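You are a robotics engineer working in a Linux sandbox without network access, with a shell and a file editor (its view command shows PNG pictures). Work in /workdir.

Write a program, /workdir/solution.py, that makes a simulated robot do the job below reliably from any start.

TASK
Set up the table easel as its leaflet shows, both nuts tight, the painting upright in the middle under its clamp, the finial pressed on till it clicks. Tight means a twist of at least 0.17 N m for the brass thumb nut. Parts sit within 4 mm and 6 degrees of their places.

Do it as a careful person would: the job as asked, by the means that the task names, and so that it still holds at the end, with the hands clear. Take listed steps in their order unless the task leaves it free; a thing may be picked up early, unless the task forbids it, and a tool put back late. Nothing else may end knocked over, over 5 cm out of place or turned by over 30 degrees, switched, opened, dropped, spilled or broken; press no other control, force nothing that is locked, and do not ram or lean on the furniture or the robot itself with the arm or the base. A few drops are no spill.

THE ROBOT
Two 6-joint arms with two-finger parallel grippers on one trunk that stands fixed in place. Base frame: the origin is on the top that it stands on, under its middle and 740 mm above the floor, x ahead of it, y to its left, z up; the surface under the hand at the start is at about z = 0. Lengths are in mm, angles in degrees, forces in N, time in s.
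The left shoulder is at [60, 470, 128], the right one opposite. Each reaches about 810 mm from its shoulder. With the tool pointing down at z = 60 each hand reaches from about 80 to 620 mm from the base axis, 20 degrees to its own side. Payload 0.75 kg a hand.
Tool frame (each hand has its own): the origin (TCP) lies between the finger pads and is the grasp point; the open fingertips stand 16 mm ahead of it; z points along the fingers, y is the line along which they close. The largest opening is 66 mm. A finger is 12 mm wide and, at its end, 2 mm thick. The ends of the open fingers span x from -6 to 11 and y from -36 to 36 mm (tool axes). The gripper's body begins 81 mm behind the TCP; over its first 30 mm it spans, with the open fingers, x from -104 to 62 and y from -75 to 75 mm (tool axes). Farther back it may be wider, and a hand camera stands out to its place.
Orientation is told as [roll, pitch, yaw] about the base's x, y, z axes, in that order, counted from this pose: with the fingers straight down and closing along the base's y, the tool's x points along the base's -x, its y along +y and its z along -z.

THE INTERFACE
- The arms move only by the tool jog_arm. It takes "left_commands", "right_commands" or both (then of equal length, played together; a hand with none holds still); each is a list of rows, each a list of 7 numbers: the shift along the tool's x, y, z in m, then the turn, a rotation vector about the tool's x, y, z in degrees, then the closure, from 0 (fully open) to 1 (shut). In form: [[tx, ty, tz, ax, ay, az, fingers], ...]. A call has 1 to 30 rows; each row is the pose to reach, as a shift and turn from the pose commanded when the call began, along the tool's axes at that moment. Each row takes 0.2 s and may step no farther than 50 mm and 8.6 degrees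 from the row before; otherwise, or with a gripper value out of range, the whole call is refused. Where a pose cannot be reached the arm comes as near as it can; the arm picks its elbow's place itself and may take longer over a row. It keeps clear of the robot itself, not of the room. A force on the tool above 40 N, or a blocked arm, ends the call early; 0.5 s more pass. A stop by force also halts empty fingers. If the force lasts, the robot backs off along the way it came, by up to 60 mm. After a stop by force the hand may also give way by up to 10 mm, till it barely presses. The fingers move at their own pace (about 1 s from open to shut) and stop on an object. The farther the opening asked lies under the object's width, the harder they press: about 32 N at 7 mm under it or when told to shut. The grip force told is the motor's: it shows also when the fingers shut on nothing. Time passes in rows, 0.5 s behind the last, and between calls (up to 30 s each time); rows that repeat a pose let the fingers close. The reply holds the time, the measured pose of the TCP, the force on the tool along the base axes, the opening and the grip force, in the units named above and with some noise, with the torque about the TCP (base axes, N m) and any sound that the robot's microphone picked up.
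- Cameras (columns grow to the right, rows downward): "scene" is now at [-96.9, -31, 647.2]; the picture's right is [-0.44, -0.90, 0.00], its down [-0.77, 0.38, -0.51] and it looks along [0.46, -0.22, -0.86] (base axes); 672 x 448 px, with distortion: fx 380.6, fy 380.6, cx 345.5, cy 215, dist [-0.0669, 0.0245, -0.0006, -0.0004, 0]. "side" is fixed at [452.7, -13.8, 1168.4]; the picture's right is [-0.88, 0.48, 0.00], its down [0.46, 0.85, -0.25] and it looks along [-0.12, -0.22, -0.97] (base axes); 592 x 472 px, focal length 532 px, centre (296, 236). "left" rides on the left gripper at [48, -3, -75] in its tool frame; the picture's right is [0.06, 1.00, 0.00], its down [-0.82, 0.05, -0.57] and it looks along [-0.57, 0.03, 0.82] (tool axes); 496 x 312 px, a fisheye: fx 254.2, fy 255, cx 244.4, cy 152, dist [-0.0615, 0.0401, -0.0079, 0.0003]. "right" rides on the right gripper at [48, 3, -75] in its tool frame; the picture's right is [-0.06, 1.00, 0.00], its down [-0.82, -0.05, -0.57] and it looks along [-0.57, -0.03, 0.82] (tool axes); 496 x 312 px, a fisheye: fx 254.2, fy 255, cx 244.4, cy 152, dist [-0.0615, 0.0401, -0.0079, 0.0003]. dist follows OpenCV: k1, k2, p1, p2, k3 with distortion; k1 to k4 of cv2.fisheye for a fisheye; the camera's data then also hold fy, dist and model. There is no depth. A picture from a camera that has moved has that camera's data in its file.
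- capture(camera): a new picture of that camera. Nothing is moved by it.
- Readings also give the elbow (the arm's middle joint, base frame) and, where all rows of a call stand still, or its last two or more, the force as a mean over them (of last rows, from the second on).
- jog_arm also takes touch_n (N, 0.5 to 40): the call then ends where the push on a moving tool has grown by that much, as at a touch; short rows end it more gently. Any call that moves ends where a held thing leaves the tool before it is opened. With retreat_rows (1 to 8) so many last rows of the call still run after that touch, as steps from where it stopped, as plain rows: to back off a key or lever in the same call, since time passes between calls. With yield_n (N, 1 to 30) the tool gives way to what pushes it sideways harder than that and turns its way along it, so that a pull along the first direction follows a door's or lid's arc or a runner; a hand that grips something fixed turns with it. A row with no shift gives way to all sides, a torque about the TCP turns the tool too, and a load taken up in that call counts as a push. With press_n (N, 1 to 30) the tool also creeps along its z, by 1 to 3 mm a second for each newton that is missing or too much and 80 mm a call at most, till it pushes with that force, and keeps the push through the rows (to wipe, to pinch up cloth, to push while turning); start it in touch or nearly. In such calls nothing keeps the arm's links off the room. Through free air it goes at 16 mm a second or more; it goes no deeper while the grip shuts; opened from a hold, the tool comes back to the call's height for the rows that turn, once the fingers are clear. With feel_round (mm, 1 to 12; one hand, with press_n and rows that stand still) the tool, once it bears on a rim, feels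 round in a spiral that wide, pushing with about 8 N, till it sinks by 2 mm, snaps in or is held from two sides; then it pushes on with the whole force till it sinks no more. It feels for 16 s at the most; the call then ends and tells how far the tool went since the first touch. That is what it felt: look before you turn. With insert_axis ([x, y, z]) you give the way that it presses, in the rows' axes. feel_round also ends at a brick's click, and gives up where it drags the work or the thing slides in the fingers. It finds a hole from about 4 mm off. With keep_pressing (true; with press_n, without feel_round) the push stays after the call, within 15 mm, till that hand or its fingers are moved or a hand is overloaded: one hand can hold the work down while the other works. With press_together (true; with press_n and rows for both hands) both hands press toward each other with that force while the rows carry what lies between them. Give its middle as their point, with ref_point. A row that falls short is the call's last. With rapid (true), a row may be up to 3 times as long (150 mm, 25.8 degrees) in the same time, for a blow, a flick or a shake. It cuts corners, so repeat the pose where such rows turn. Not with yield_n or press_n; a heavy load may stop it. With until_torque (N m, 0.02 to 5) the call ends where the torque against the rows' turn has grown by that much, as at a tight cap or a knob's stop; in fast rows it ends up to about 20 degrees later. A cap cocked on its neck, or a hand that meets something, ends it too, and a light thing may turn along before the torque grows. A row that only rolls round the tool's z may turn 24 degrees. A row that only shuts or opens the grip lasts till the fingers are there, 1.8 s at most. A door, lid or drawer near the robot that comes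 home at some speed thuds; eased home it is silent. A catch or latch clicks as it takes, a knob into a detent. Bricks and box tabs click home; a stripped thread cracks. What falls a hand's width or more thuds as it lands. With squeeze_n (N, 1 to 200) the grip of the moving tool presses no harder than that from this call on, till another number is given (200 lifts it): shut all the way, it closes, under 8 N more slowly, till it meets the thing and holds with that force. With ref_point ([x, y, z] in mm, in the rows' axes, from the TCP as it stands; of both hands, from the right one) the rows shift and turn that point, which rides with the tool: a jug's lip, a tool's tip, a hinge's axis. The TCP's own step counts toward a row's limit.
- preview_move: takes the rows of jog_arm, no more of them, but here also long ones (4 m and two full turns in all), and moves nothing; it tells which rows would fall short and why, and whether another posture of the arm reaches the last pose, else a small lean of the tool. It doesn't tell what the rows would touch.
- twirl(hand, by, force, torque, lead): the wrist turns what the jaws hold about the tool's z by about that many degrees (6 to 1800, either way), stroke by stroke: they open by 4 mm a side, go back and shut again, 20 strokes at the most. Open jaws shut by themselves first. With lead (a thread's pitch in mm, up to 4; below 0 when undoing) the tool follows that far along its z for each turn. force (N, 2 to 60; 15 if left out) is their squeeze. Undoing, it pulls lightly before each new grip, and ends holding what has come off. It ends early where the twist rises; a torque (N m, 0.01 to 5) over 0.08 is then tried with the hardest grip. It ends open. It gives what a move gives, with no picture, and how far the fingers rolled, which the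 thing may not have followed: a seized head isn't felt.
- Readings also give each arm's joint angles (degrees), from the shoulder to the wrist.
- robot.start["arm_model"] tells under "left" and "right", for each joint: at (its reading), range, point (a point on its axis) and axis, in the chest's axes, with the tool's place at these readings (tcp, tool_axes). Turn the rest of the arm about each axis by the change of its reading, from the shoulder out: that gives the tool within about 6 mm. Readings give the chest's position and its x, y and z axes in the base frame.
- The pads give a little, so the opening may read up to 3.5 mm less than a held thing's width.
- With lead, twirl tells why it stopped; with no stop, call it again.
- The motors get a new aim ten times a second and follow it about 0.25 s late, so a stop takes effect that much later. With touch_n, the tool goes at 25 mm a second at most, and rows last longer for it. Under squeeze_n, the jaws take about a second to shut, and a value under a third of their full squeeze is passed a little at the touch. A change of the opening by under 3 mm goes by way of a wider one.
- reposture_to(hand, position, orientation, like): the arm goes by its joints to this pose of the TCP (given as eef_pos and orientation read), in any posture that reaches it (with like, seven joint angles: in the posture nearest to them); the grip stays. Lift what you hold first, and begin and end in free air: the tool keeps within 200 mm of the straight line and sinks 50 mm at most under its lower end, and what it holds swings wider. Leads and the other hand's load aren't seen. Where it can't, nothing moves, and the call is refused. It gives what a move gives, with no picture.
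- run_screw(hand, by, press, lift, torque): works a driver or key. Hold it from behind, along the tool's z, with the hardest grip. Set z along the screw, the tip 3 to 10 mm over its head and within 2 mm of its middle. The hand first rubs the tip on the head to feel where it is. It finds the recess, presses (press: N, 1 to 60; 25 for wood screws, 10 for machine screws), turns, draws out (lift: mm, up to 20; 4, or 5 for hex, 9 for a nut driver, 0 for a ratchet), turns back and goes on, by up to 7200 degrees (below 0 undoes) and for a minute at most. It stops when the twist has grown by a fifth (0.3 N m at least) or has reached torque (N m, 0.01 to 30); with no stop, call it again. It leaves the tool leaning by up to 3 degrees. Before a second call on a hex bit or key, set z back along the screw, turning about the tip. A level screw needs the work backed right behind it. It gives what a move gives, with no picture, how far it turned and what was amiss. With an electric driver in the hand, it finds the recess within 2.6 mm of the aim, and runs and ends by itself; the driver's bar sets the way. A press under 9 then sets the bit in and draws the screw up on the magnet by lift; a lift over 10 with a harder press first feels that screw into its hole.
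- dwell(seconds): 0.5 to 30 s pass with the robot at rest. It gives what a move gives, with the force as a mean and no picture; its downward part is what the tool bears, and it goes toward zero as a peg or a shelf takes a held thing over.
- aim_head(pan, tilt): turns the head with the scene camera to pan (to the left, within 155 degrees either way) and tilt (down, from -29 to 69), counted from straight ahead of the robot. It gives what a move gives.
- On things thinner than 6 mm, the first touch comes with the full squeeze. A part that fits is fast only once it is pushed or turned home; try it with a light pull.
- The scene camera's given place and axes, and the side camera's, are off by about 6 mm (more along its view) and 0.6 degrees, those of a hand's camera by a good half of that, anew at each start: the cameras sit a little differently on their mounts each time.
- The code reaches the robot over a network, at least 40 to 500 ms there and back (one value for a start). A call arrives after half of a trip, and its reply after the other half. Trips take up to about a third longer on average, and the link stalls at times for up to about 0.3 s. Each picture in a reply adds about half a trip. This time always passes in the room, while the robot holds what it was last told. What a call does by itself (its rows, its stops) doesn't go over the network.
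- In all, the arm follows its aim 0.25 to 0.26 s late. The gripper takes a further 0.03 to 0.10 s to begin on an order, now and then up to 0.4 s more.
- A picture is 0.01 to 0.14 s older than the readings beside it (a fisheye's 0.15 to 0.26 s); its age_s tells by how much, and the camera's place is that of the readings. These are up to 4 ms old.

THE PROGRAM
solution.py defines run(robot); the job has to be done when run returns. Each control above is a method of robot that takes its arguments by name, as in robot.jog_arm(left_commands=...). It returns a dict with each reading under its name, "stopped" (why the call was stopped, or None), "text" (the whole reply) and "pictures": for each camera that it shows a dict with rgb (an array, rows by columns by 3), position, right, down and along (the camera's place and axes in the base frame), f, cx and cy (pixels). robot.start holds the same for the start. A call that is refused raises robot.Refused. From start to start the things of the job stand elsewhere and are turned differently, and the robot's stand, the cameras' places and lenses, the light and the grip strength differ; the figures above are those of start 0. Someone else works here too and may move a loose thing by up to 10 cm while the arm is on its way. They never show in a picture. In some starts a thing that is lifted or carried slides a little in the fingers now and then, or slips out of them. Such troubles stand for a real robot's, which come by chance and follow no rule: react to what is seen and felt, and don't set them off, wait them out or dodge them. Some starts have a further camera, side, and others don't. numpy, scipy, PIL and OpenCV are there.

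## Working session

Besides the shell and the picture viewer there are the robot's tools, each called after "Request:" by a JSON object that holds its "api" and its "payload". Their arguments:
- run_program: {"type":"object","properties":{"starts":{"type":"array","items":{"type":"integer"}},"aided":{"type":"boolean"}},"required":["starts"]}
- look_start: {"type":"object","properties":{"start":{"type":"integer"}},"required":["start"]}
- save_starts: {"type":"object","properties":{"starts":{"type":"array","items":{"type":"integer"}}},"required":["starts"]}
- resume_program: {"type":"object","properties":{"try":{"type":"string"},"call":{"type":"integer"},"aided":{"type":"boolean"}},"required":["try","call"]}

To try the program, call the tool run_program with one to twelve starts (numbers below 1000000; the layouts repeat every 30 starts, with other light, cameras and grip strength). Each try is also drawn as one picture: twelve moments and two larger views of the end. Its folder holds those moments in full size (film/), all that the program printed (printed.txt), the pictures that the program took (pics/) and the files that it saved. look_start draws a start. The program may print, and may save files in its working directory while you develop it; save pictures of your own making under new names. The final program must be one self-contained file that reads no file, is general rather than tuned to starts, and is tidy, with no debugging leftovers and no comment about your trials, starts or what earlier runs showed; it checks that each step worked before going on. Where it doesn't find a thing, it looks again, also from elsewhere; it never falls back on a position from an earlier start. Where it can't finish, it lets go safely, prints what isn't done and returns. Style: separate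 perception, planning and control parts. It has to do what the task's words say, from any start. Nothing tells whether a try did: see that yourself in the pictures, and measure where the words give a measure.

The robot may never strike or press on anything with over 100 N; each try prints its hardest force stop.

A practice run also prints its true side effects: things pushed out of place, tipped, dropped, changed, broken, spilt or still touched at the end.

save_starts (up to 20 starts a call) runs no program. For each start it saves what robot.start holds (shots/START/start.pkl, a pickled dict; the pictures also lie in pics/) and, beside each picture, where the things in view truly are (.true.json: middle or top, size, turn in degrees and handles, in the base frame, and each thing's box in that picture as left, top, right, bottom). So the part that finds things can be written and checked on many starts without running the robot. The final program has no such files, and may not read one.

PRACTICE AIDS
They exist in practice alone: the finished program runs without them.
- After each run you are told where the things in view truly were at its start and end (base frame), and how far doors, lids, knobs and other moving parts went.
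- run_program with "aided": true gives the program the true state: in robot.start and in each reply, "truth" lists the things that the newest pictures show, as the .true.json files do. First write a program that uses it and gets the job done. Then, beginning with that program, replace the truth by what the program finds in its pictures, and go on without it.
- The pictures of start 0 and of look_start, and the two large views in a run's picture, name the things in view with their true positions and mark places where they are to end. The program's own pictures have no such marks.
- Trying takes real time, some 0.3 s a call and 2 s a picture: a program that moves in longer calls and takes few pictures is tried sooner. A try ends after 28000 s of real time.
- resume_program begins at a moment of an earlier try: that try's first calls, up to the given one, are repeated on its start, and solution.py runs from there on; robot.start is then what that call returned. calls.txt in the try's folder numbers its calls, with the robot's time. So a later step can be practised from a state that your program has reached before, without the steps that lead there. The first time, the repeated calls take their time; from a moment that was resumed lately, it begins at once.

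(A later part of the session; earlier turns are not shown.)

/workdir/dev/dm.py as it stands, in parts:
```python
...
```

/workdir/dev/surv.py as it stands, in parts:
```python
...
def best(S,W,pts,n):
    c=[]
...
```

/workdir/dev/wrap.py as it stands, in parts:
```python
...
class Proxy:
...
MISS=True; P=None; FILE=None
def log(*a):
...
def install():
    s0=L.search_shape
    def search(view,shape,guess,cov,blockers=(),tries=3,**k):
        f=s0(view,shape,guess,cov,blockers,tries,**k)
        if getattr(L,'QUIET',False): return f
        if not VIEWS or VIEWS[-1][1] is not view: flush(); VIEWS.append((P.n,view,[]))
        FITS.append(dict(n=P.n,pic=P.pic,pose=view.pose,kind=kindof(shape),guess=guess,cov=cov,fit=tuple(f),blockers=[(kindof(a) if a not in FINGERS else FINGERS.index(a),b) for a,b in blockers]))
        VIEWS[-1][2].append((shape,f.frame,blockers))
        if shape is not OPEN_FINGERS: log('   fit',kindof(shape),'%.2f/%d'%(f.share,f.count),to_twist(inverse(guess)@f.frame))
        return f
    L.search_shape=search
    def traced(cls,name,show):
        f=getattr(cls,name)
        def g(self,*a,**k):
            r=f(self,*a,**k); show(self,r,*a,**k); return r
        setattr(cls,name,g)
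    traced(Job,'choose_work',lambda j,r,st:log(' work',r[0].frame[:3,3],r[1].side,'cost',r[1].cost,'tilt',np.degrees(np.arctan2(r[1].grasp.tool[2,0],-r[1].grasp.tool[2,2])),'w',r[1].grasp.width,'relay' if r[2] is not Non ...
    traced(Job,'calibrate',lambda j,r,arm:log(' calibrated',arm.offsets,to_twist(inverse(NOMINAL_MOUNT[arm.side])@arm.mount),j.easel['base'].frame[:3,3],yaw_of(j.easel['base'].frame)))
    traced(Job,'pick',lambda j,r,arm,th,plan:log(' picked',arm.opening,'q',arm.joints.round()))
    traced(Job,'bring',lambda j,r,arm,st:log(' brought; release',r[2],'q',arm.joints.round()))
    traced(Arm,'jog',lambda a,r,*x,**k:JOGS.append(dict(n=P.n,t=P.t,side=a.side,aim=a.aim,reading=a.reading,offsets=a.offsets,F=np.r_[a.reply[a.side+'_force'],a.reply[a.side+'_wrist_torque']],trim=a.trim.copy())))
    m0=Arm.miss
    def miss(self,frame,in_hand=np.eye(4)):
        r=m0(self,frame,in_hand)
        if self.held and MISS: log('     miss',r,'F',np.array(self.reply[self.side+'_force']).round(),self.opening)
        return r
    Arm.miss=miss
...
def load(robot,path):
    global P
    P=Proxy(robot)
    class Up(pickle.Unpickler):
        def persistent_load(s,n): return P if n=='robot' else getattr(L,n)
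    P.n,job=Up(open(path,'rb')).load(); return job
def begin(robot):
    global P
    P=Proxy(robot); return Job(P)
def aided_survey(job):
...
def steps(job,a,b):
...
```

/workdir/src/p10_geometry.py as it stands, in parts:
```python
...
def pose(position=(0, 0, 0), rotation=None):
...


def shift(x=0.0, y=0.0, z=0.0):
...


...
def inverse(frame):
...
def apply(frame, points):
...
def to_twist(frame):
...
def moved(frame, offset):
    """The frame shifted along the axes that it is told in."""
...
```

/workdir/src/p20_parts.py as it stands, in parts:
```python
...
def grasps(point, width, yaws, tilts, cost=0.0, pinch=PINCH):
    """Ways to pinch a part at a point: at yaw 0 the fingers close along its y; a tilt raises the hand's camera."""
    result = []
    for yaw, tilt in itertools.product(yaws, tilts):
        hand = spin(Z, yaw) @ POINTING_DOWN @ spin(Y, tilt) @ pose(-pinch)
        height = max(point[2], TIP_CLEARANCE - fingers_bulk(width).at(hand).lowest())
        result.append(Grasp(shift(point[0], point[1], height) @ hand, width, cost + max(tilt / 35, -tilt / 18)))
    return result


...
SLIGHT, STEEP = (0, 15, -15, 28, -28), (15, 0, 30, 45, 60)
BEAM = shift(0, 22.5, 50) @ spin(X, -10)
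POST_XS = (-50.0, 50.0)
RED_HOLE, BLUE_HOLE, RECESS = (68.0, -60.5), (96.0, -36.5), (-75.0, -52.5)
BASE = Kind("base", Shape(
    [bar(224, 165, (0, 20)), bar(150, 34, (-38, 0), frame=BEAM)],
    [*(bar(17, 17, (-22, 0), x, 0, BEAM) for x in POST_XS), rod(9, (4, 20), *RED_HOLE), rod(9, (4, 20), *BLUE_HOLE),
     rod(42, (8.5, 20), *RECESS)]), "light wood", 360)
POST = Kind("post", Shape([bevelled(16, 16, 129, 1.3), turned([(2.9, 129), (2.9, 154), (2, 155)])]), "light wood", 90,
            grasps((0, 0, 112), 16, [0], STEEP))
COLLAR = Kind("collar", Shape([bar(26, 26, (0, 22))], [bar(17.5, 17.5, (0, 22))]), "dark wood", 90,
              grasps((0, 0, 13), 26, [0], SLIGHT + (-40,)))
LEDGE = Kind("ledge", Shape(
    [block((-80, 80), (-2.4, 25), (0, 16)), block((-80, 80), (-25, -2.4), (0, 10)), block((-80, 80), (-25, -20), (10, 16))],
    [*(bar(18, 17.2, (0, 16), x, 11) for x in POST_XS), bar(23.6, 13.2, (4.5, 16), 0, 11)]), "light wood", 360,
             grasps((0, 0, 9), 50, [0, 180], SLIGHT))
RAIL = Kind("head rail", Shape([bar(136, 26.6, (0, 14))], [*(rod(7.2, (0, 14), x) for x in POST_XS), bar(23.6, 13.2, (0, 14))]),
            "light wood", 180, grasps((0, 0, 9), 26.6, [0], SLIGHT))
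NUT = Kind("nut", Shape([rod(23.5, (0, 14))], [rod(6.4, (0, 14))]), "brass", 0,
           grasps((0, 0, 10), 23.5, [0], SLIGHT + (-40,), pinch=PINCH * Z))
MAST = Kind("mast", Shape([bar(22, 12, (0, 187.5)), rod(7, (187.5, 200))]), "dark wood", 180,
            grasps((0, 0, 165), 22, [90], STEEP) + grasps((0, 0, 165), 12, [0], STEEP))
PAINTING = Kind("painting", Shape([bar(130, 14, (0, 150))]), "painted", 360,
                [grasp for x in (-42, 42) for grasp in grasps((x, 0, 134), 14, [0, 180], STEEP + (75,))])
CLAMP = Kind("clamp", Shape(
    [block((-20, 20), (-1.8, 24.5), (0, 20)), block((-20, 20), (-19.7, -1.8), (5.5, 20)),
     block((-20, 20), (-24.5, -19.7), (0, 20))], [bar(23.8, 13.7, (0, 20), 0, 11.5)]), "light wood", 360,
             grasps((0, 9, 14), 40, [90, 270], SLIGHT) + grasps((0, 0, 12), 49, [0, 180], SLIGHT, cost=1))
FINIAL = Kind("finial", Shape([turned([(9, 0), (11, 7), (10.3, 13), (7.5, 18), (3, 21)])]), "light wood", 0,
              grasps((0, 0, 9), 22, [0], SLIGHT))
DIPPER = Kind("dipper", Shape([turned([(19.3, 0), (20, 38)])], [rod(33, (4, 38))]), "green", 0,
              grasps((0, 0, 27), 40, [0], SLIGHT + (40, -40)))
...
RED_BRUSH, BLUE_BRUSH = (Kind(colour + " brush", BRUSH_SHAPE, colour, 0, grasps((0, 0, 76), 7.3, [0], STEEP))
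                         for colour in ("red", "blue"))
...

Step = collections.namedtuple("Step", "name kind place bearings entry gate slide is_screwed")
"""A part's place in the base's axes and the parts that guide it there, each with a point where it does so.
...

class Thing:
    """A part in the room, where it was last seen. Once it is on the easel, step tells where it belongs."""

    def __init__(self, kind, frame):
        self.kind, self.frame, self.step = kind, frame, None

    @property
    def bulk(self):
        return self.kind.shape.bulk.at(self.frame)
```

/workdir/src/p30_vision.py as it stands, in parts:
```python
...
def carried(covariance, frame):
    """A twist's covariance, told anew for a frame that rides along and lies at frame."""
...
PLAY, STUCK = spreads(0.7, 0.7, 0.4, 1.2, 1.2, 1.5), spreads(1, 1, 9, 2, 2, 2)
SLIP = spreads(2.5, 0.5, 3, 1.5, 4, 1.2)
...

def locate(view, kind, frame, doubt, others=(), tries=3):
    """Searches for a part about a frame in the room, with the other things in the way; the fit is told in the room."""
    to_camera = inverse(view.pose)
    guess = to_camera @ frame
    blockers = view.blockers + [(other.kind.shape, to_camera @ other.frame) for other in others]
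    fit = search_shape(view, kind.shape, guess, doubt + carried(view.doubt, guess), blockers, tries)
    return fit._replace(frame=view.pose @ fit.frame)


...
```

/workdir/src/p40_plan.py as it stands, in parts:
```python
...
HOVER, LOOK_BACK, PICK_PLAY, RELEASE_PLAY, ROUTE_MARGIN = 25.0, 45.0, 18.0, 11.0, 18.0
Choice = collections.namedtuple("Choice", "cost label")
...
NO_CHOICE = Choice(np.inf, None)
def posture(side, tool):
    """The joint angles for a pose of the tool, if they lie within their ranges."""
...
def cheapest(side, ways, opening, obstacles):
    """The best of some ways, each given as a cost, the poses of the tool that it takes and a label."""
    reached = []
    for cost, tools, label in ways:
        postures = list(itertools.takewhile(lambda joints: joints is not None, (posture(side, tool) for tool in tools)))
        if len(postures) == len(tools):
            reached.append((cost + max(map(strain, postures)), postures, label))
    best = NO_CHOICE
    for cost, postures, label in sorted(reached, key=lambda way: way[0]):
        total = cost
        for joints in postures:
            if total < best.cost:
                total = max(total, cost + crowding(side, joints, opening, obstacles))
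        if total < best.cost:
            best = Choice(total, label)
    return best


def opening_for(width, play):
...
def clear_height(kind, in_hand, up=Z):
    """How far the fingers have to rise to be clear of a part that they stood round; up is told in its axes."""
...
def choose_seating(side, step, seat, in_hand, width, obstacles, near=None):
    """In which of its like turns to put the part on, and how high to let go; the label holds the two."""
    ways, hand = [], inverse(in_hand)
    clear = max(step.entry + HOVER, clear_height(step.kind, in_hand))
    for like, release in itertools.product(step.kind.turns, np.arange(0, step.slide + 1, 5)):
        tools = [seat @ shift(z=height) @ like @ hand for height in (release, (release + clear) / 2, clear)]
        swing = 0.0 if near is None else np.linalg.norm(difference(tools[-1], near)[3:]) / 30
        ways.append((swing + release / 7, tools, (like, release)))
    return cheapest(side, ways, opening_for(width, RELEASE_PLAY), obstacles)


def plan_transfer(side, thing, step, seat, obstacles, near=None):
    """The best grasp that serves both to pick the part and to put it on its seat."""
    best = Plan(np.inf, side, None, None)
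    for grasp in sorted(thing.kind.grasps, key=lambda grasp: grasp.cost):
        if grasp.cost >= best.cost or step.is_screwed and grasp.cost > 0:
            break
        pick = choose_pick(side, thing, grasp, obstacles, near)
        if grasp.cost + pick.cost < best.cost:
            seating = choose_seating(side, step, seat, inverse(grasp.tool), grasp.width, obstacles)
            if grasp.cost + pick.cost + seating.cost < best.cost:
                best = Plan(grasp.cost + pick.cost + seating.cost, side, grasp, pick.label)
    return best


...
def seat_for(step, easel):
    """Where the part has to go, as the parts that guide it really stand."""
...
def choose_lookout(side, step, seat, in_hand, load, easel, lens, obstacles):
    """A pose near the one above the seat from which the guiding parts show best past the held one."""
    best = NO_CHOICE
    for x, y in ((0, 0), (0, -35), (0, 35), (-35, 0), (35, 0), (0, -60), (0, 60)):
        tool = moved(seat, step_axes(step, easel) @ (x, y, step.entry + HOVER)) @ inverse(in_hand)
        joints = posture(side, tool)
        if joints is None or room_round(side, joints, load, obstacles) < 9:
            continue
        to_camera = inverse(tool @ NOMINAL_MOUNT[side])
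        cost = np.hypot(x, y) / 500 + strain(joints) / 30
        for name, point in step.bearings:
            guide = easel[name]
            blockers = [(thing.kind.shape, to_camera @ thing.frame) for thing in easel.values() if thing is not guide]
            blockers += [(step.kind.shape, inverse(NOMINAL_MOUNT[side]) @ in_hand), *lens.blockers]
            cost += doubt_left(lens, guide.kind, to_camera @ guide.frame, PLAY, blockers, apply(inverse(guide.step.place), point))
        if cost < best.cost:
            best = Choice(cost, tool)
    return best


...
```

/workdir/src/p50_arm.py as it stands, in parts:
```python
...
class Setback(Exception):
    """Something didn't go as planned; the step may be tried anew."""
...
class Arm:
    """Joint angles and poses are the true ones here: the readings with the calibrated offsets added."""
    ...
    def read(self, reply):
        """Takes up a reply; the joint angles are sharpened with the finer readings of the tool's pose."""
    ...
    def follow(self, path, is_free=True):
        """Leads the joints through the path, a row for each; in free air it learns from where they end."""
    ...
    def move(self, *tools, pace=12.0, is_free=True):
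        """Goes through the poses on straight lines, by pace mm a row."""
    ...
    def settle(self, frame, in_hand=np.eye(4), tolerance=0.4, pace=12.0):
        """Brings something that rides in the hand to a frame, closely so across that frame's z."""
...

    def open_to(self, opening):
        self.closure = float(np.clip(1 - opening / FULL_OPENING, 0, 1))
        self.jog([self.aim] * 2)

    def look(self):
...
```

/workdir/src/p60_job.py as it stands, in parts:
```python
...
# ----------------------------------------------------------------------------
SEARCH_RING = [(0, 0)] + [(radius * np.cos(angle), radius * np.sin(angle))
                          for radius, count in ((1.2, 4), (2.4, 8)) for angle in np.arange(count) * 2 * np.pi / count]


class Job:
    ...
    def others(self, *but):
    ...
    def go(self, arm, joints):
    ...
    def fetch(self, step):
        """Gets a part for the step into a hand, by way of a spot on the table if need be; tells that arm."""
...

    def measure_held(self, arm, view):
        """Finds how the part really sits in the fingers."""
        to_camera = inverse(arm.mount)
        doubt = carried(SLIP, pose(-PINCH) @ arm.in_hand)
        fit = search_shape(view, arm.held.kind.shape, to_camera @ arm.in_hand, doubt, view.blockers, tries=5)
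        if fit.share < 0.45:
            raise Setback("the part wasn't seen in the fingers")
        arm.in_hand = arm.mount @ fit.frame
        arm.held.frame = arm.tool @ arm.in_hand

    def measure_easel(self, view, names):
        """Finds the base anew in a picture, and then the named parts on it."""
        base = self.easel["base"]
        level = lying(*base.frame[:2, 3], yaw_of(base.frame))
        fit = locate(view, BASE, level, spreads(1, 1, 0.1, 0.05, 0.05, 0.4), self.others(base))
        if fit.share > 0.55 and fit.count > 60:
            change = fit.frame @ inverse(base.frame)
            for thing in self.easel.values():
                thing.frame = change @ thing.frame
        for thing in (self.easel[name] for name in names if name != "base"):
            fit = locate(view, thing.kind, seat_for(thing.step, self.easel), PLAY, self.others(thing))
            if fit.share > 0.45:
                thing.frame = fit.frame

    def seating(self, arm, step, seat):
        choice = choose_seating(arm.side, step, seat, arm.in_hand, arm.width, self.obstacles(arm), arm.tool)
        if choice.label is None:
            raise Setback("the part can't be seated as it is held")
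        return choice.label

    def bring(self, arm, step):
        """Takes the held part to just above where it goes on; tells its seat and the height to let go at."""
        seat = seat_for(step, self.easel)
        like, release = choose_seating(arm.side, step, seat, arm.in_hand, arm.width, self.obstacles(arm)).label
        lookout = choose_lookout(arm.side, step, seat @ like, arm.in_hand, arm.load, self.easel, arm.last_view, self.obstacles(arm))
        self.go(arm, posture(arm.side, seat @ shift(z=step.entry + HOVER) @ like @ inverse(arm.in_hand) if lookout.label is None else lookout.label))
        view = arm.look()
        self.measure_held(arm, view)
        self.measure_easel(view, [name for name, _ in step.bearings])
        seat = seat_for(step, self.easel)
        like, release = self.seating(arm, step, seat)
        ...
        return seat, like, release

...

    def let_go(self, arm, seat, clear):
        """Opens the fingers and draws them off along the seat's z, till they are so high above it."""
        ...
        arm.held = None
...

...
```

```bash
cd /workdir && python3 - <<'EOF'
import re
p='src/p20_parts.py'; s=open(p).read()
a=s.index('Step = collections'); b=s.index('class Thing')
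s=s[:a]+'''Step = collections.namedtuple("Step", "name kind place bearings entry gates slide")
"""A part's place in the base's axes and the parts that guide it there, each with a point where it does so.
Then heights over that place: where it first comes level with them, where a close fit begins, and from where
it may be left to slide down by itself."""


def on_beam(name, kind, place, bearings, entry, gates, slide=0.0):
    bearings = [(other, apply(BEAM, point)) for other, point in bearings]
    return Step(name, kind, BEAM @ shift(*place), bearings, entry, gates, slide)


def on_base(name, kind, place, entry):
    return Step(name, kind, shift(*place), [("base", np.array(place))], entry, [entry], 0.0)


def on_table(kind):
    return Step(kind.name, kind, None, [], 0.0, [], 0.0)


BASE_STEP = on_table(BASE)._replace(place=np.eye(4))
HANDS = list(zip(("left", "right"), POST_XS))
POST_TOPS = [(hand + " post", (x, 0, 118)) for hand, x in HANDS]
STEPS = [
    *(on_beam(hand + " post", POST, (x, 0, -22), [("base", (x, 0, 0))], 22, [22]) for hand, x in HANDS),
    *(on_beam(hand + " collar", COLLAR, (x, 0, 0), [top], 133, [106], 55) for (hand, x), top in zip(HANDS, POST_TOPS)),
    on_beam("ledge", LEDGE, (0, -11, 22), POST_TOPS, 111, [84], 45),
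    on_beam("head rail", RAIL, (0, 0, 107), POST_TOPS, 26, [25.5]),
    *(on_beam(hand + " nut", NUT, (x, 0, 121), [top], 12, []) for (hand, x), top in zip(HANDS, POST_TOPS)),
    on_beam("mast", MAST, (0, 0, 26.5), [("head rail", (0, 0, 114)), ("ledge", (0, 0, 32))], 108.5, [94.5, 11.5]),
    on_beam("painting", PAINTING, (0, -21.5, 32), [("ledge", (0, -22, 32))], 6, [6]),
    on_beam("clamp", CLAMP, (0, -11.5, 176.5), [("mast", (0, 0, 215))], 50, [37.5]),
    on_beam("finial", FINIAL, (0, 0, 214), [("mast", (0, 0, 220))], 12.5, [12]),
    on_base("dipper", DIPPER, (*RECESS, 8.5), 11.5),
    on_base("red brush", RED_BRUSH, (*RED_HOLE, 4), 16),
    on_base("blue brush", BLUE_BRUSH, (*BLUE_HOLE, 4), 16)]


'''+s[b:]
s=s.replace('cost + max(tilt / 35, -tilt / 18)))','cost + abs(tilt) / 35))').replace('grasps((0, 0, 112), 16, [0], STEEP))','grasps((0, 0, 108), 16, [0], STEEP))')
s=s.replace('cost + abs(tilt) / 35))','cost + max(tilt / 35, -tilt / 18)))')
open(p,'w').write(s)
p='src/p40_plan.py'; s=open(p).read()
s=s.replace('step.is_screwed and grasp.cost > 0','step.kind is NUT and grasp.cost > 0')
s=s.replace('''    for x, y in ((0, 0), (0, -35), (0, 35), (-35, 0), (35, 0), (0, -60), (0, 60)):
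''','''    for x, y in [(0, 0), *(away * way for away in (35, 70) for way in np.array([(0, -1), (0, 1), (-1, 0), (1, 0)]))]:
''')
s=s.replace('release / 7','release / 15')
open(p,'w').write(s)

p='src/p60_job.py'; s=open(p).read()
s=s.replace('''SEARCH_RING = [(0, 0)] + [(radius * np.cos(angle), radius * np.sin(angle))
                          for radius, count in ((1.2, 4), (2.4, 8)) for angle in np.arange(count) * 2 * np.pi / count]
''','''SEARCH_SPIRAL = [0.42 * np.sqrt(max(count - 1, 0)) * np.array([np.cos(2.4 * count), np.sin(2.4 * count)]) for count in range(24)]
''')
a=s.index('    def measure_held'); b=s.index('    def measure_easel')
s=s[:a]+'''    def measure_held(self, arm, view):
        """Finds how the part really sits in the fingers."""
        doubt = carried(SLIP, pose(-PINCH) @ arm.in_hand)
        fit = locate(view, arm.held.kind, arm.held.frame, doubt, self.easel.values(), tries=5, rides_along=True)
        if fit.share < 0.45:
            raise Setback("the part wasn't seen in the fingers")
        arm.held.frame, arm.in_hand = fit.frame, inverse(arm.tool) @ fit.frame

'''+s[b:]
a=s.index('    def bring'); b=s.index('    def let_go')
s=s[:a]+'''    def measure(self, arm, step):
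        """Measures the held part and those that guide it in one picture."""
        view = arm.look()
        self.measure_held(arm, view)
        self.measure_easel(view, [name for name, _ in step.bearings])

    def bring(self, arm, step):
        """Takes the held part to just above where it goes on; tells the step for its turn, and the height to let go at."""
        seat, obstacles = seat_for(step, self.easel), self.obstacles(arm)
        like, release = self.seating(arm, step, seat)
        self.go(arm, posture(arm.side, choose_lookout(arm.side, step, seat @ like, arm.in_hand, arm.load, self.easel,
                                                      arm.last_view, obstacles)))
        self.measure(arm, step)
        seat = seat_for(step, self.easel)
        like, release = self.seating(arm, step, seat, arm.tool)
        arm.move(*(seat @ shift(z=height) @ like @ inverse(arm.in_hand) for height in (step.entry + HOVER, step.entry + 7)), pace=10)
        return step._replace(place=step.place @ like), release

    def pass_gate(self, arm, step, gate):
        """Feels the held part into a close fit with light pecks; tells how far aside of its seat's axis it went in."""
        for count, aside in enumerate(SEARCH_SPIRAL):
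            line = seat_for(step, self.easel) @ shift(*aside, gate)
            arm.settle(line @ shift(z=3), arm.in_hand, tolerance=0.6, pace=5)
            depth = -arm.push(line, -4)[2]
            if depth > 1.3:
                depth = -arm.push(line, -min(depth + 4.5, gate + 2))[2]
            if depth > 4:
                return aside + arm.miss(line, arm.in_hand)[:2] / 2
            arm.push(line, 4, pace=4)
            if count % 2:
                self.measure(arm, step)
        raise Setback("the part doesn't go in")

    def slide(self, arm, line, bottom):
        """Slides the held part down a line's z to a height; where it binds, it is lifted and tried a little aside."""
        for aside in SEARCH_SPIRAL[1:9]:
            height = aim = arm.miss(line, arm.in_hand)[2]
            while height < aim + 3.5 and aim > bottom:
                aim = max(min(height, aim) - 9, bottom)
                height = arm.push(line @ shift(*aside), aim, pace=3)[2]
            if height < bottom + 4.5:
                return
            arm.push(line, height + 3)
        raise Setback("the part binds on its way down")

    def lower(self, arm, step, release):
        """Takes the held part through its gates and down to the height to let go at."""
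        aside = np.zeros(2)
        for gate in step.gates:
            if gate < step.entry - 5:
                self.slide(arm, seat_for(step, self.easel) @ shift(*aside), gate + 7)
            aside = self.pass_gate(arm, step, gate)
        self.slide(arm, seat_for(step, self.easel) @ shift(*aside), release or -2)
        self.measure_held(arm, arm.look())
        miss = arm.miss(seat_for(step, self.easel) @ shift(z=release), arm.in_hand)
        if np.hypot(*miss[:2]) > 3.5 or miss[2] > 4.5 or np.hypot(*miss[3:5]) > 5:
            raise Setback("the part has slid in the fingers instead of going in")

'''+s[b:]
s=s.replace('''    def seating(self, arm, step, seat):
        choice = choose_seating(arm.side, step, seat, arm.in_hand, arm.width, self.obstacles(arm), arm.tool)''','''    def seating(self, arm, step, seat, near=None):
        choice = choose_seating(arm.side, step, seat, arm.in_hand, arm.width, self.obstacles(arm), near)''')
a=s.index('    def let_go'); 
s=s[:a]+'''    def let_go(self, arm, clear):
        """Opens the fingers and draws them off along the part's z, by so much at least."""
        thing, arm.held = arm.held, None
        start, up = arm.tool, thing.frame[:3, 2]
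        arm.closure = 1 - opening_for(arm.width, RELEASE_PLAY) / FULL_OPENING
        arm.follow([arm.joints] * 3, is_free=False)
        arm.move(moved(start, up * max(clear, clear_height(thing.kind, arm.in_hand))), pace=9)

    def set_down(self, arm, spot):
        like, _ = self.seating(arm, on_table(arm.held.kind), spot)
        self.go(arm, posture(arm.side, spot @ shift(z=HOVER) @ like @ inverse(arm.in_hand)))
        self.measure_held(arm, arm.look())
        self.slide(arm, spot @ like, -2)
        self.let_go(arm, HOVER)

    def check_seated(self, arm, thing):
        view = arm.look()
        seat = seat_for(thing.step, self.easel)
        fit = locate(view, thing.kind, seat, STUCK, self.others(thing), tries=6)
        return fit, to_twist(inverse(seat) @ fit.frame)

    def mount(self, step):
        arm = self.fetch(step)
        thing = arm.held
        step, release = self.bring(arm, step)
        self.lower(arm, step, release)
        self.let_go(arm, step.entry + HOVER - release)
        thing.step, thing.frame = step, seat_for(step, self.easel)
        self.easel[step.name] = thing
        self.check_seated(arm, thing)
'''
open(p,'w').write(s)

p='src/p40_plan.py'; s=open(p).read()
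s=s.replace('''    best = NO_CHOICE
    for x, y in [(0, 0), *''','''    best = Choice(np.inf, seat @ shift(z=step.entry + HOVER) @ inverse(in_hand))
    for x, y in [(0, 0), *''').replace('''            best = Choice(cost, tool)
    return best
''','''            best = Choice(cost, tool)
    return best.label
''')
open(p,'w').write(s)
p='src/p30_vision.py'; s=open(p).read()
s=s.replace('def locate(view, kind, frame, doubt, others=(), tries=3):','def locate(view, kind, frame, doubt, others=(), tries=3, rides_along=False):')
s=s.replace('doubt + carried(view.doubt, guess), blockers, tries)','doubt if rides_along else doubt + carried(view.doubt, guess), blockers, tries)')
open(p,'w').write(s)
p='src/p50_arm.py'; s=open(p).read()
s=s.replace('''    def open_to(''','''    def push(self, line, height, pace=1.7):
        """Moves the held part to a height on a frame's z, where it may meet something; tells where it got to."""
        self.move(line @ shift(z=height) @ inverse(self.in_hand), pace=pace, is_free=False)
        return self.miss(line, self.in_hand)

    def open_to(''')
open(p,'w').write(s)
p='dev/wrap.py'; s=open(p).read()
s=s.replace("log(' brought; release',r[2]","log(' brought; release',r[1]")
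s=s.replace('''    m0=Arm.miss
''','''    traced(Arm,'push',lambda a,r,line,h,**k:MISS and log('     push',h,'->',r[:3],'F',np.array(a.reply[a.side+'_force']).round()))
    traced(Job,'check_seated',lambda j,r,*a:log(' SEATED',r[0].share,r[0].count,r[1]))
    m0=Arm.miss
''').replace("if self.held and MISS: log","if self.held and MISS==2: log")
s=s.replace("P.n,job=Up(open(path,'rb')).load(); return job","""P.n,job=Up(open(path,'rb')).load(); P.job=job; return job""")
s=s.replace("""        def persistent_load(s,n): return P if n=='robot' else getattr(L,n)
""","""        def persistent_load(s,n): return P if n=='robot' else getattr(L,n)
        def find_class(s,m,n):
            if n=='Step': return type('S',(),{'__new__':lambda c,*a:L.Step(*a[:7])})
            return super().find_class(m,n)
""")
open(p,'w').write(s)
EOF
cat > dev/mk.sh <<'EOF'
#!/bin/bash
# mk.sh RUN FROM TO : dev solution resuming from a checkpoint
cat > /workdir/solution.py <<E
import sys; sys.path.insert(0,'/workdir/dev')
import wrap as W
from lib import *
def run(robot):
    W.install(); job=W.load(robot,'/workdir/runs/$1/ck_$2.pkl'); W.steps(job,$2,$3)
E
grep "checkpoint $2\$" /workdir/runs/$1/log.txt
EOF
chmod +x dev/mk.sh; dev/mk.sh 013_start2 0 6
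```

```text
[18 36s] == checkpoint 0
```

Request:
{"api": "resume_program", "payload": {"try": "013_start2", "call": 18}}

```text
start 2: the program ran to its end; ended at 312 s after 164 calls; force stops 0; side effects: ez rail is still touched; ez post1 does not stay where it was left; picture: runs/017_start2/film.png
truly, at the start (base frame, mm): easel base middle [261.0, -224.0, 28.0], turned -84.0 degrees; easel post middle [338.0, -398.0, 84.0], turned -89.0 degrees; square collar middle [351.0, -59.0, 11.0], turned -111.0 degrees; easel post middle [393.0, -397.0, 84.0], turned -89.0 degrees; square collar middle [303.0, -51.0, 11.0], turned -103.0 degrees; canvas ledge middle [162.0, 0.0, 8.0], turned -109.0 degrees; head rail middle [275.0, 50.0, 7.0], turned -83.0 degrees; easel mast middle [448.0, -395.0, 106.0], turned -89.0 degrees; tulip painting middle [453.0, -41.0, 83.0], turned -78.0 degrees; canvas clamp middle [363.0, 103.0, 10.0], turned -79.0 degrees; water dipper middle [496.0, -494.0, 19.0], turned -119.0 degrees; short round brush middle [243.0, -400.0, 70.0], turned -89.0 degrees; short round brush middle [288.0, -399.0, 70.0], turned -89.0 degrees; brass thumb nut middle [216.0, -469.0, 7.0], turned -22.0 degrees; brass thumb nut middle [279.0, -510.0, 7.0], turned 2.0 degrees; wooden finial middle [386.0, -476.0, 11.0], turned 21.0 degrees
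truly, at the end (base frame, mm): easel base middle [261.0, -224.0, 28.0], turned -84.0 degrees; easel post middle [299.0, -271.0, 105.0], turned -84.0 degrees; square collar middle [281.0, -172.0, 63.0], turned 96.0 degrees; easel post middle [288.0, -171.0, 107.0], turned -84.0 degrees; square collar middle [291.0, -272.0, 63.0], turned -174.0 degrees; canvas ledge middle [278.0, -223.0, 83.0], turned -84.0 degrees; head rail middle [306.0, -219.0, 186.0], turned -84.0 degrees; easel mast middle [448.0, -395.0, 106.0], turned -89.0 degrees; tulip painting middle [453.0, -41.0, 83.0], turned -78.0 degrees; canvas clamp middle [363.0, 103.0, 10.0], turned -79.0 degrees; water dipper middle [496.0, -494.0, 19.0], turned -119.0 degrees; short round brush middle [243.0, -400.0, 70.0], turned -89.0 degrees; short round brush middle [288.0, -399.0, 70.0], turned -89.0 degrees; brass thumb nut middle [216.0, -469.0, 7.0], turned -22.0 degrees; brass thumb nut middle [279.0, -510.0, 7.0], turned 2.0 degrees; wooden finial middle [386.0, -476.0, 11.0], turned 21.0 degrees
cpu 24
```

```bash
cd /workdir && cut -c1-120 runs/017_start2/log.txt | sed 's/  */ /g' | head -150
```

```text
[18 36s] STEP 0 left post
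[18 36s] work [ 390.4 -392. 6. ] right cost 2.5 tilt -0.0 w 16 
[20 42s] fit post 0.86/115 [ 6.2 1.7 0. -0. -0. -3.3]
[22 45s] fit post 0.87/139 [-0.3 -0. -0.2 0. 0.2 1.1]
[28 56s] picked 14.9 q [ 12. -3. 102. 0. 81. 13.]
[30 59s] fit post 0.71/120 [ 0.9 0.5 -2.3 -0.2 -0.4 0.1]
[30 59s] fit base 0.91/313 [ 0. -0. 0. -0. -0. -0.]
[31 61s] brought; release 0.0 q [47. 10. 88. 7. 89. 42.]
[33 64s] push -4 -> [ 0.5 0.6 -3.9] F [-1. -1. -2.]
[34 66s] push -8.42 -> [ 0.3 0.3 -7.2] F [ 0. -1. 0.]
[35 67s] push 5.77 -> [0.1 0.3 5.5] F [-1. -1. 0.]
[36 69s] push -2 -> [ 0.5 0.3 -0.6] F [3. 3. 2.]
[37 69s] fit post 0.69/102 [-1.4 -2.3 0. -0.9 0.7 0.2]
[40 73s] fit post 0.66/86 [-0.4 0.5 -4.7 -0.9 0.1 -0.2]
[40 73s] SEATED 0.66 86 [-0.4 0.5 -4.7 -0.9 0.1 -0.2]
[40 73s] == checkpoint 1
[40 73s] STEP 1 right post
[40 73s] work [ 335.9 -398.5 6. ] right cost 1.19 tilt -0.0 w 16 
[42 78s] fit post 0.94/75 [ 0.9 1.9 -0.1 -0. 0. -1.5]
[44 80s] fit post 0.93/118 [-0.2 -0.2 -0.4 -0. 0. 0.6]
[50 91s] picked 14.7 q [ 15. -13. 113. 0. 80. -76.]
[52 93s] fit post 0.79/162 [-0.1 -0.9 -1.1 -0.5 -0. 0.3]
[52 93s] fit base 0.92/159 [-0. 0.4 -0.3 0. -0. -0. ]
[53 96s] brought; release 0.0 q [ 36. -1. 102. 5. 87. -60.]
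[56 100s] push -4 -> [-0.4 -0.3 -4.1] F [2. 1. 0.]
[57 101s] push -8.58 -> [ -0. -0.5 -10.5] F [1. 2. 1.]
[58 103s] push 2.55 -> [-0.4 -0.8 1.7] F [-2. -2. -1.]
[59 104s] push -2 -> [-0. -0.7 -1.3] F [-1. -1. 4.]
[60 104s] fit post 0.82/131 [ 1.7 -0.2 -0.5 -0.1 -0.8 -0.2]
[63 109s] fit post 0.68/109 [ 0.2 -0.4 -1.6 -0.2 -0.2 -0.6]
[63 109s] SEATED 0.68 109 [ 0.2 -0.4 -1.6 -0.2 -0.2 -0.6]
[63 109s] == checkpoint 2
[63 109s] STEP 2 left collar
[63 109s] work [352.7 -65.2 0. ] right cost 5.92 tilt -0.0 w 26 
[65 114s] fit collar 0.73/114 [-4.5 -2.8 -0.3 -0. -0.1 0.6]
[67 117s] fit collar 0.73/121 [ 0.2 -0.2 -0.5 -0. -0. 1.1]
[72 126s] picked 24.6 q [ 55. 32. 71. 0. 77. -105.]
[75 134s] fit collar 0.85/136 [-0.1 -0.7 -1.6 -0.7 0.2 -0.2]
[75 134s] fit base 0.81/165 [-0.1 -0.3 -0.1 -0. -0. 0. ]
[75 134s] fit post 0.86/62 [ 0.2 0. 0. -0.8 -0. -0.1]
[76 137s] brought; release 55 q [46. 12. 79. 8. 97. 41.]
[77 139s] push 131.92 -> [ 0.3 -0.5 131.8] F [2. 3. 1.]
[78 140s] push 122.81 -> [ 0.5 -0.3 122.6] F [1. 1. 0.]
[79 142s] push 113.62 -> [ 0.2 -1.1 113.3] F [2. 1. 1.]
[80 143s] push 113 -> [ -0.3 -0.5 112.2] F [2. 1. 0.]
[84 148s] push -4 -> [-0.1 0.3 -3.6] F [2. 3. 2.]
[85 150s] push -8.1 -> [-0.3 -0.1 -7.4] F [-1. -1. -1.]
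[86 151s] push 89.59 -> [ 0.1 -0.5 89.6] F [-1. -2. -1.]
[87 153s] push 80.59 -> [ 0.2 -0.1 80.7] F [-1. 0. -1.]
[88 155s] push 71.59 -> [-0. 0.9 72.2] F [1. 2. 0.]
[89 157s] push 62.59 -> [-0.2 0.3 63.2] F [0. 1. 0.]
[90 158s] push 55 -> [ 0.4 0. 54.9] F [1. 2. 1.]
[91 158s] fit collar 0.71/63 [-0.1 0. -0.2 1.9 -0.1 -0.2]
[94 163s] fit collar 0.71/50 [-0.3 -0. 3.8 0.9 0.4 0. ]
[94 163s] SEATED 0.71 50 [-0.3 -0. 3.8 0.9 0.4 0. ]
[94 163s] == checkpoint 3
[94 163s] STEP 3 right collar
[94 163s] work [304.2 -41.7 0. ] right cost 6.01 tilt -0.0 w 26 
[96 169s] fit collar 0.81/124 [10.4 2.2 -0.5 0. -0. 1.7]
[98 172s] fit collar 0.82/135 [-0.1 0.1 -0.9 -0. -0. 0.4]
[103 180s] picked 25.0 q [ 60. 29. 77. -0. 74. -17.]
[105 184s] fit collar 0.80/128 [-0.4 0.1 -1. 0.1 0.7 0. ]
[105 184s] fit base 0.91/141 [-0.2 0.4 0.3 0. -0. -0. ]
[105 184s] fit post 0.63/49 [ 0.9 0.1 0. -0.2 -0.2 0.1]
[106 188s] brought; release 55 q [34. 1. 93. 5. 96. 29.]
[107 190s] push 131.95 -> [ 0.5 0.3 132.1] F [1. 1. 0.]
[108 191s] push 122.95 -> [ 0.2 -0.1 120.7] F [2. 2. 1.]
[109 193s] push 113 -> [ 0.4 -0.2 111.4] F [3. 2. 1.]
[111 196s] push -4 -> [ 0.1 0.7 -3.7] F [-0. -1. 0.]
[112 197s] push -8.21 -> [ 0.2 0.7 -7.3] F [-1. -1. -1.]
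[113 199s] push 89.74 -> [ 0.2 0.3 91. ] F [-2. -0. -0.]
[114 200s] push 80.74 -> [ 0.2 -0.4 79.9] F [0. 1. 1.]
[115 202s] push 70.93 -> [ 1.4 0.5 71. ] F [-3. -1. -0.]
[116 204s] push 61.93 -> [ 0.2 0.5 61.7] F [2. 1. 0.]
[117 205s] push 55 -> [ 0.7 -0. 53.9] F [ 1. 1. -0.]
[118 205s] fit collar 0.86/75 [-0.3 -0. -0.3 -0.2 0.8 0. ]
[121 211s] fit collar 0.69/61 [-0.1 -0.2 3.1 0.5 -1.1 0.1]
[121 211s] SEATED 0.69 61 [-0.1 -0.2 3.1 0.5 -1.1 0.1]
[121 211s] == checkpoint 4
[121 211s] STEP 4 ledge
[121 211s] work [160.9 3.5 0. ] right cost 3.9 tilt -0.0 w 50 
[123 216s] fit ledge 0.90/355 [ 3.5 3.1 -1.6 -0.1 -0.1 0.6]
[125 218s] fit ledge 0.82/332 [-0.3 -0.1 -0.4 -0. 0.2 0.1]
[132 230s] picked 49.1 q [78. 29. 79. 0. 72. 7.]
[134 233s] fit ledge 0.76/304 [-0. 0. 0.3 -0.2 0.3 -0. ]
[134 233s] fit base 0.97/30 [ 0. -0.1 -0. -0. -0. 0. ]
[134 233s] fit post 0.78/14 [ 0.2 0.1 -0.1 -0.3 0.6 -0. ]
[134 233s] fit post 0.76/45 [ 0.6 0.1 0. -0.3 -0.1 0.3]
[135 237s] brought; release 45 q [ 43. 3. 90. 6. 95. -53.]
[136 239s] push 111.14 -> [ 0.1 -0.8 110.5] F [-0. 0. -0.]
[137 240s] push 101.55 -> [ 0.6 -0.4 99.4] F [1. 0. 0.]
[138 242s] push 91 -> [ 0.8 -0.7 90.5] F [2. 2. 1.]
[140 245s] push -4 -> [ 0.4 -0.7 -3.8] F [-0. -1. -0.]
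[141 246s] push -8.31 -> [ 0.1 -0.2 -8.8] F [-1. 0. -1.]
[142 248s] push 66.18 -> [-0.3 -1.1 64.5] F [2. 2. 0.]
[143 250s] push 55.55 -> [ 0.4 0.2 53.5] F [ 2. 1. -0.]
[144 251s] push 45 -> [-0.4 -0.4 45.2] F [ 0. -0. -0.]
[145 251s] fit ledge 0.74/239 [-0.1 0.1 -0.1 0.3 0. -0. ]
[148 256s] fit ledge 0.77/249 [ 0.7 -0.3 0.9 -0.8 -0.5 -0.1]
[148 256s] SEATED 0.77 249 [ 0.7 -0.3 0.9 -0.8 -0.5 -0.1]
[148 256s] == checkpoint 5
[148 256s] STEP 5 head rail
[148 256s] work [279.3 48.9 0. ] right cost 0.99 tilt -0.0 w 26.6 
[150 261s] fit head rail 0.94/177 [-0.5 -3.7 -0.9 -0. -0.1 0.5]
[152 263s] fit head rail 0.95/192 [-0.2 -0.5 -0.7 0. -0. -0.1]
[158 273s] picked 25.9 q [ 68. 47. 44. -0. 88. -29.]
[160 276s] fit head rail 0.84/157 [ 0.3 -0. 0.1 0.1 -0.1 0. ]
[160 276s] fit base 0.99/83 [ 0.1 -0.2 -0.1 -0. -0. 0. ]
[160 276s] fit post 0.00/0 [-0. 0. 0. 0. 0. 0.]
[160 276s] fit post 0.53/18 [-0.5 -0.2 -0. 0.6 -1. 0. ]
[161 280s] brought; release 0.0 q [ 42. 5. 89. 6. 94. -52.]
[165 285s] push -4 -> [ 0. -0.5 -3.7] F [1. 2. 3.]
[166 287s] push -8.17 -> [ 0.3 0.1 -6.8] F [1. 0. 6.]
[167 288s] push 9.67 -> [ 0. -0.1 18.3] F [ 1. 0. 13.]
[168 290s] push 21.32 -> [ 0.2 -0.3 21.2] F [-1. -0. -1.]
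[169 291s] push 12.17 -> [ 0.5 0.1 18.4] F [3. 2. 9.]
[170 293s] push 21.43 -> [ 0.1 -1.1 22.2] F [-3. -2. -3.]
[171 295s] push 13.15 -> [-0.6 0.5 18.1] F [ 3. 2. 12.]
[172 296s] push 21.08 -> [-0.3 0.1 21.2] F [-1. -1. -1.]
[173 298s] push 12.23 -> [ 0.5 -0.9 18.3] F [3. 1. 9.]
[174 299s] push 21.26 -> [ 0.7 -0.3 20.8] F [-2. -2. -2.]
[175 301s] push 11.76 -> [ 0.3 -0.5 18.2] F [2. 2. 8.]
[176 302s] push 21.2 -> [-0.2 -0.3 20.8] F [-2. -2. -2.]
[177 304s] push 11.77 -> [-0.6 -0.4 18.1] F [ 3. 1. 13.]
[178 306s] push 21.15 -> [ 0.4 0.1 20.9] F [-2. -1. -1.]
[179 307s] push 11.93 -> [ 1. -0.8 18. ] F [2. 1. 7.]
[180 309s] push 20.99 -> [ 0.3 -0.1 20.7] F [-1. 0. -2.]
[181 310s] push 11.7 -> [ 0.1 -0.9 18. ] F [ 4. 3. 11.]
[182 312s] push 20.96 -> [-0.4 -1.2 21.6] F [-3. -2. -2.]
[182 312s] Traceback (most recent call last):
 File "/workdir/dev/wrap.py", line 93, in steps
 log('STEP',i,STEPS[i].name); job.mount(STEPS[i]); save(job,i+1)
 ~~~~~~~~~^^^^^^^^^^
 File "/workdir/src/p60_job.py", line 257, in mount
 self.lower(arm, step, release)
 ~~~~~~~~~~^^^^^^^^^^^^^^^^^^^^
 File "/workdir/src/p60_job.py", line 226, in lower
 self.slide(arm, seat_for(step, self.easel) @ shift(*aside), release or -2)
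 ~~~~~~~~~~^^^^^^^^^^^^^^^^^^^^^^^^^^^^^^^^^^^^^^^^^^^^^^^^^^^^^^^^^^^^^^^^
 File "/workdir/src/p60_job.py", line 217, in slide
 raise Setback("the part binds on its way down")
lib.Setback: the part binds on its way down
```

```bash
cd /workdir && ls runs/017_start2/film; python3 dev/dm.py 017 2 0.8 40 94 148 160
```

```text
00_36s.png
01_53s.png
02_71s.png
03_84s.png
04_101s.png
05_121s.png
06_148s.png
07_178s.png
08_211s.png
09_237s.png
10_280s.png
11_312s.png
```

View /workdir/v/a.png

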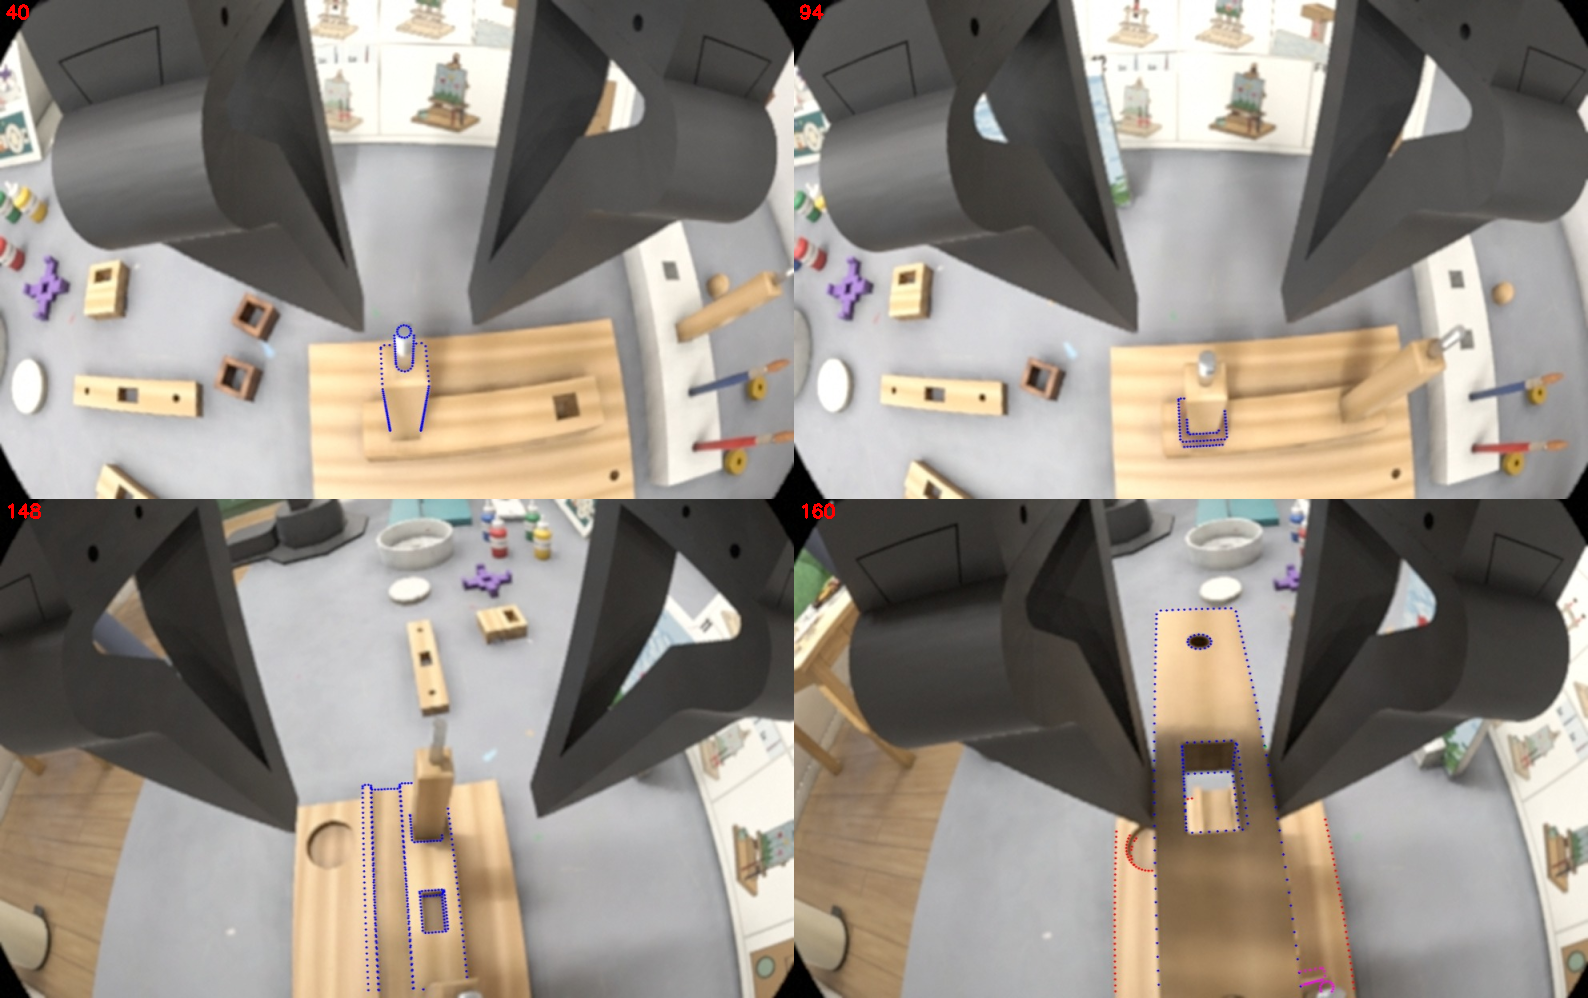

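View /workdir/runs/017_start2/film.png

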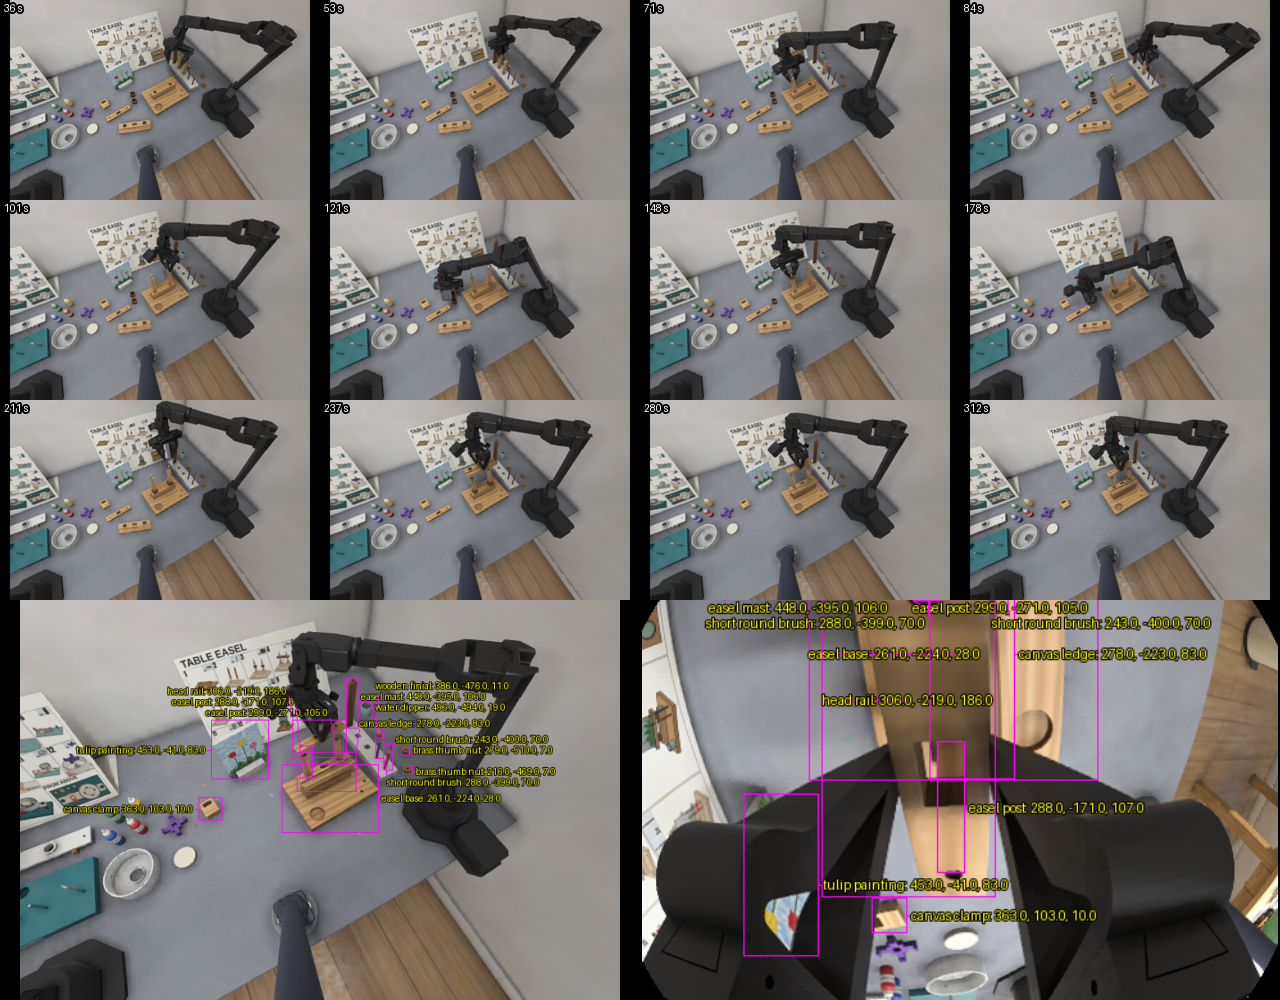

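```bash
cd /workdir && python3 dev/dm.py 017 3 1.6 p75:330,280,330,330 p91:330,280,330,330 p94:330,280,330,330 p105:330,280,330,330 p118:330,280,330,330 p121:330,280,330,330; grep -n "" runs/017_start2/calls.txt | sed -n '90,96p'; cat runs/017_start2/pics/094_right.json | head -c 600
```

```text
90:90 158.1 s jog_arm
91:91 158.2 s capture
92:92 160.1 s jog_arm
93:93 163.4 s jog_arm
94:94 163.5 s capture
95:95 168.9 s jog_arm
96:96 169.0 s captureTraceback (most recent call last):
  File "/workdir/dev/dm.py", line 6, in <module>
    im=cv2.imread(f[0])
                  ~^^^
IndexError: list index out of range
cat: runs/017_start2/pics/094_right.json: No such file or directory
```

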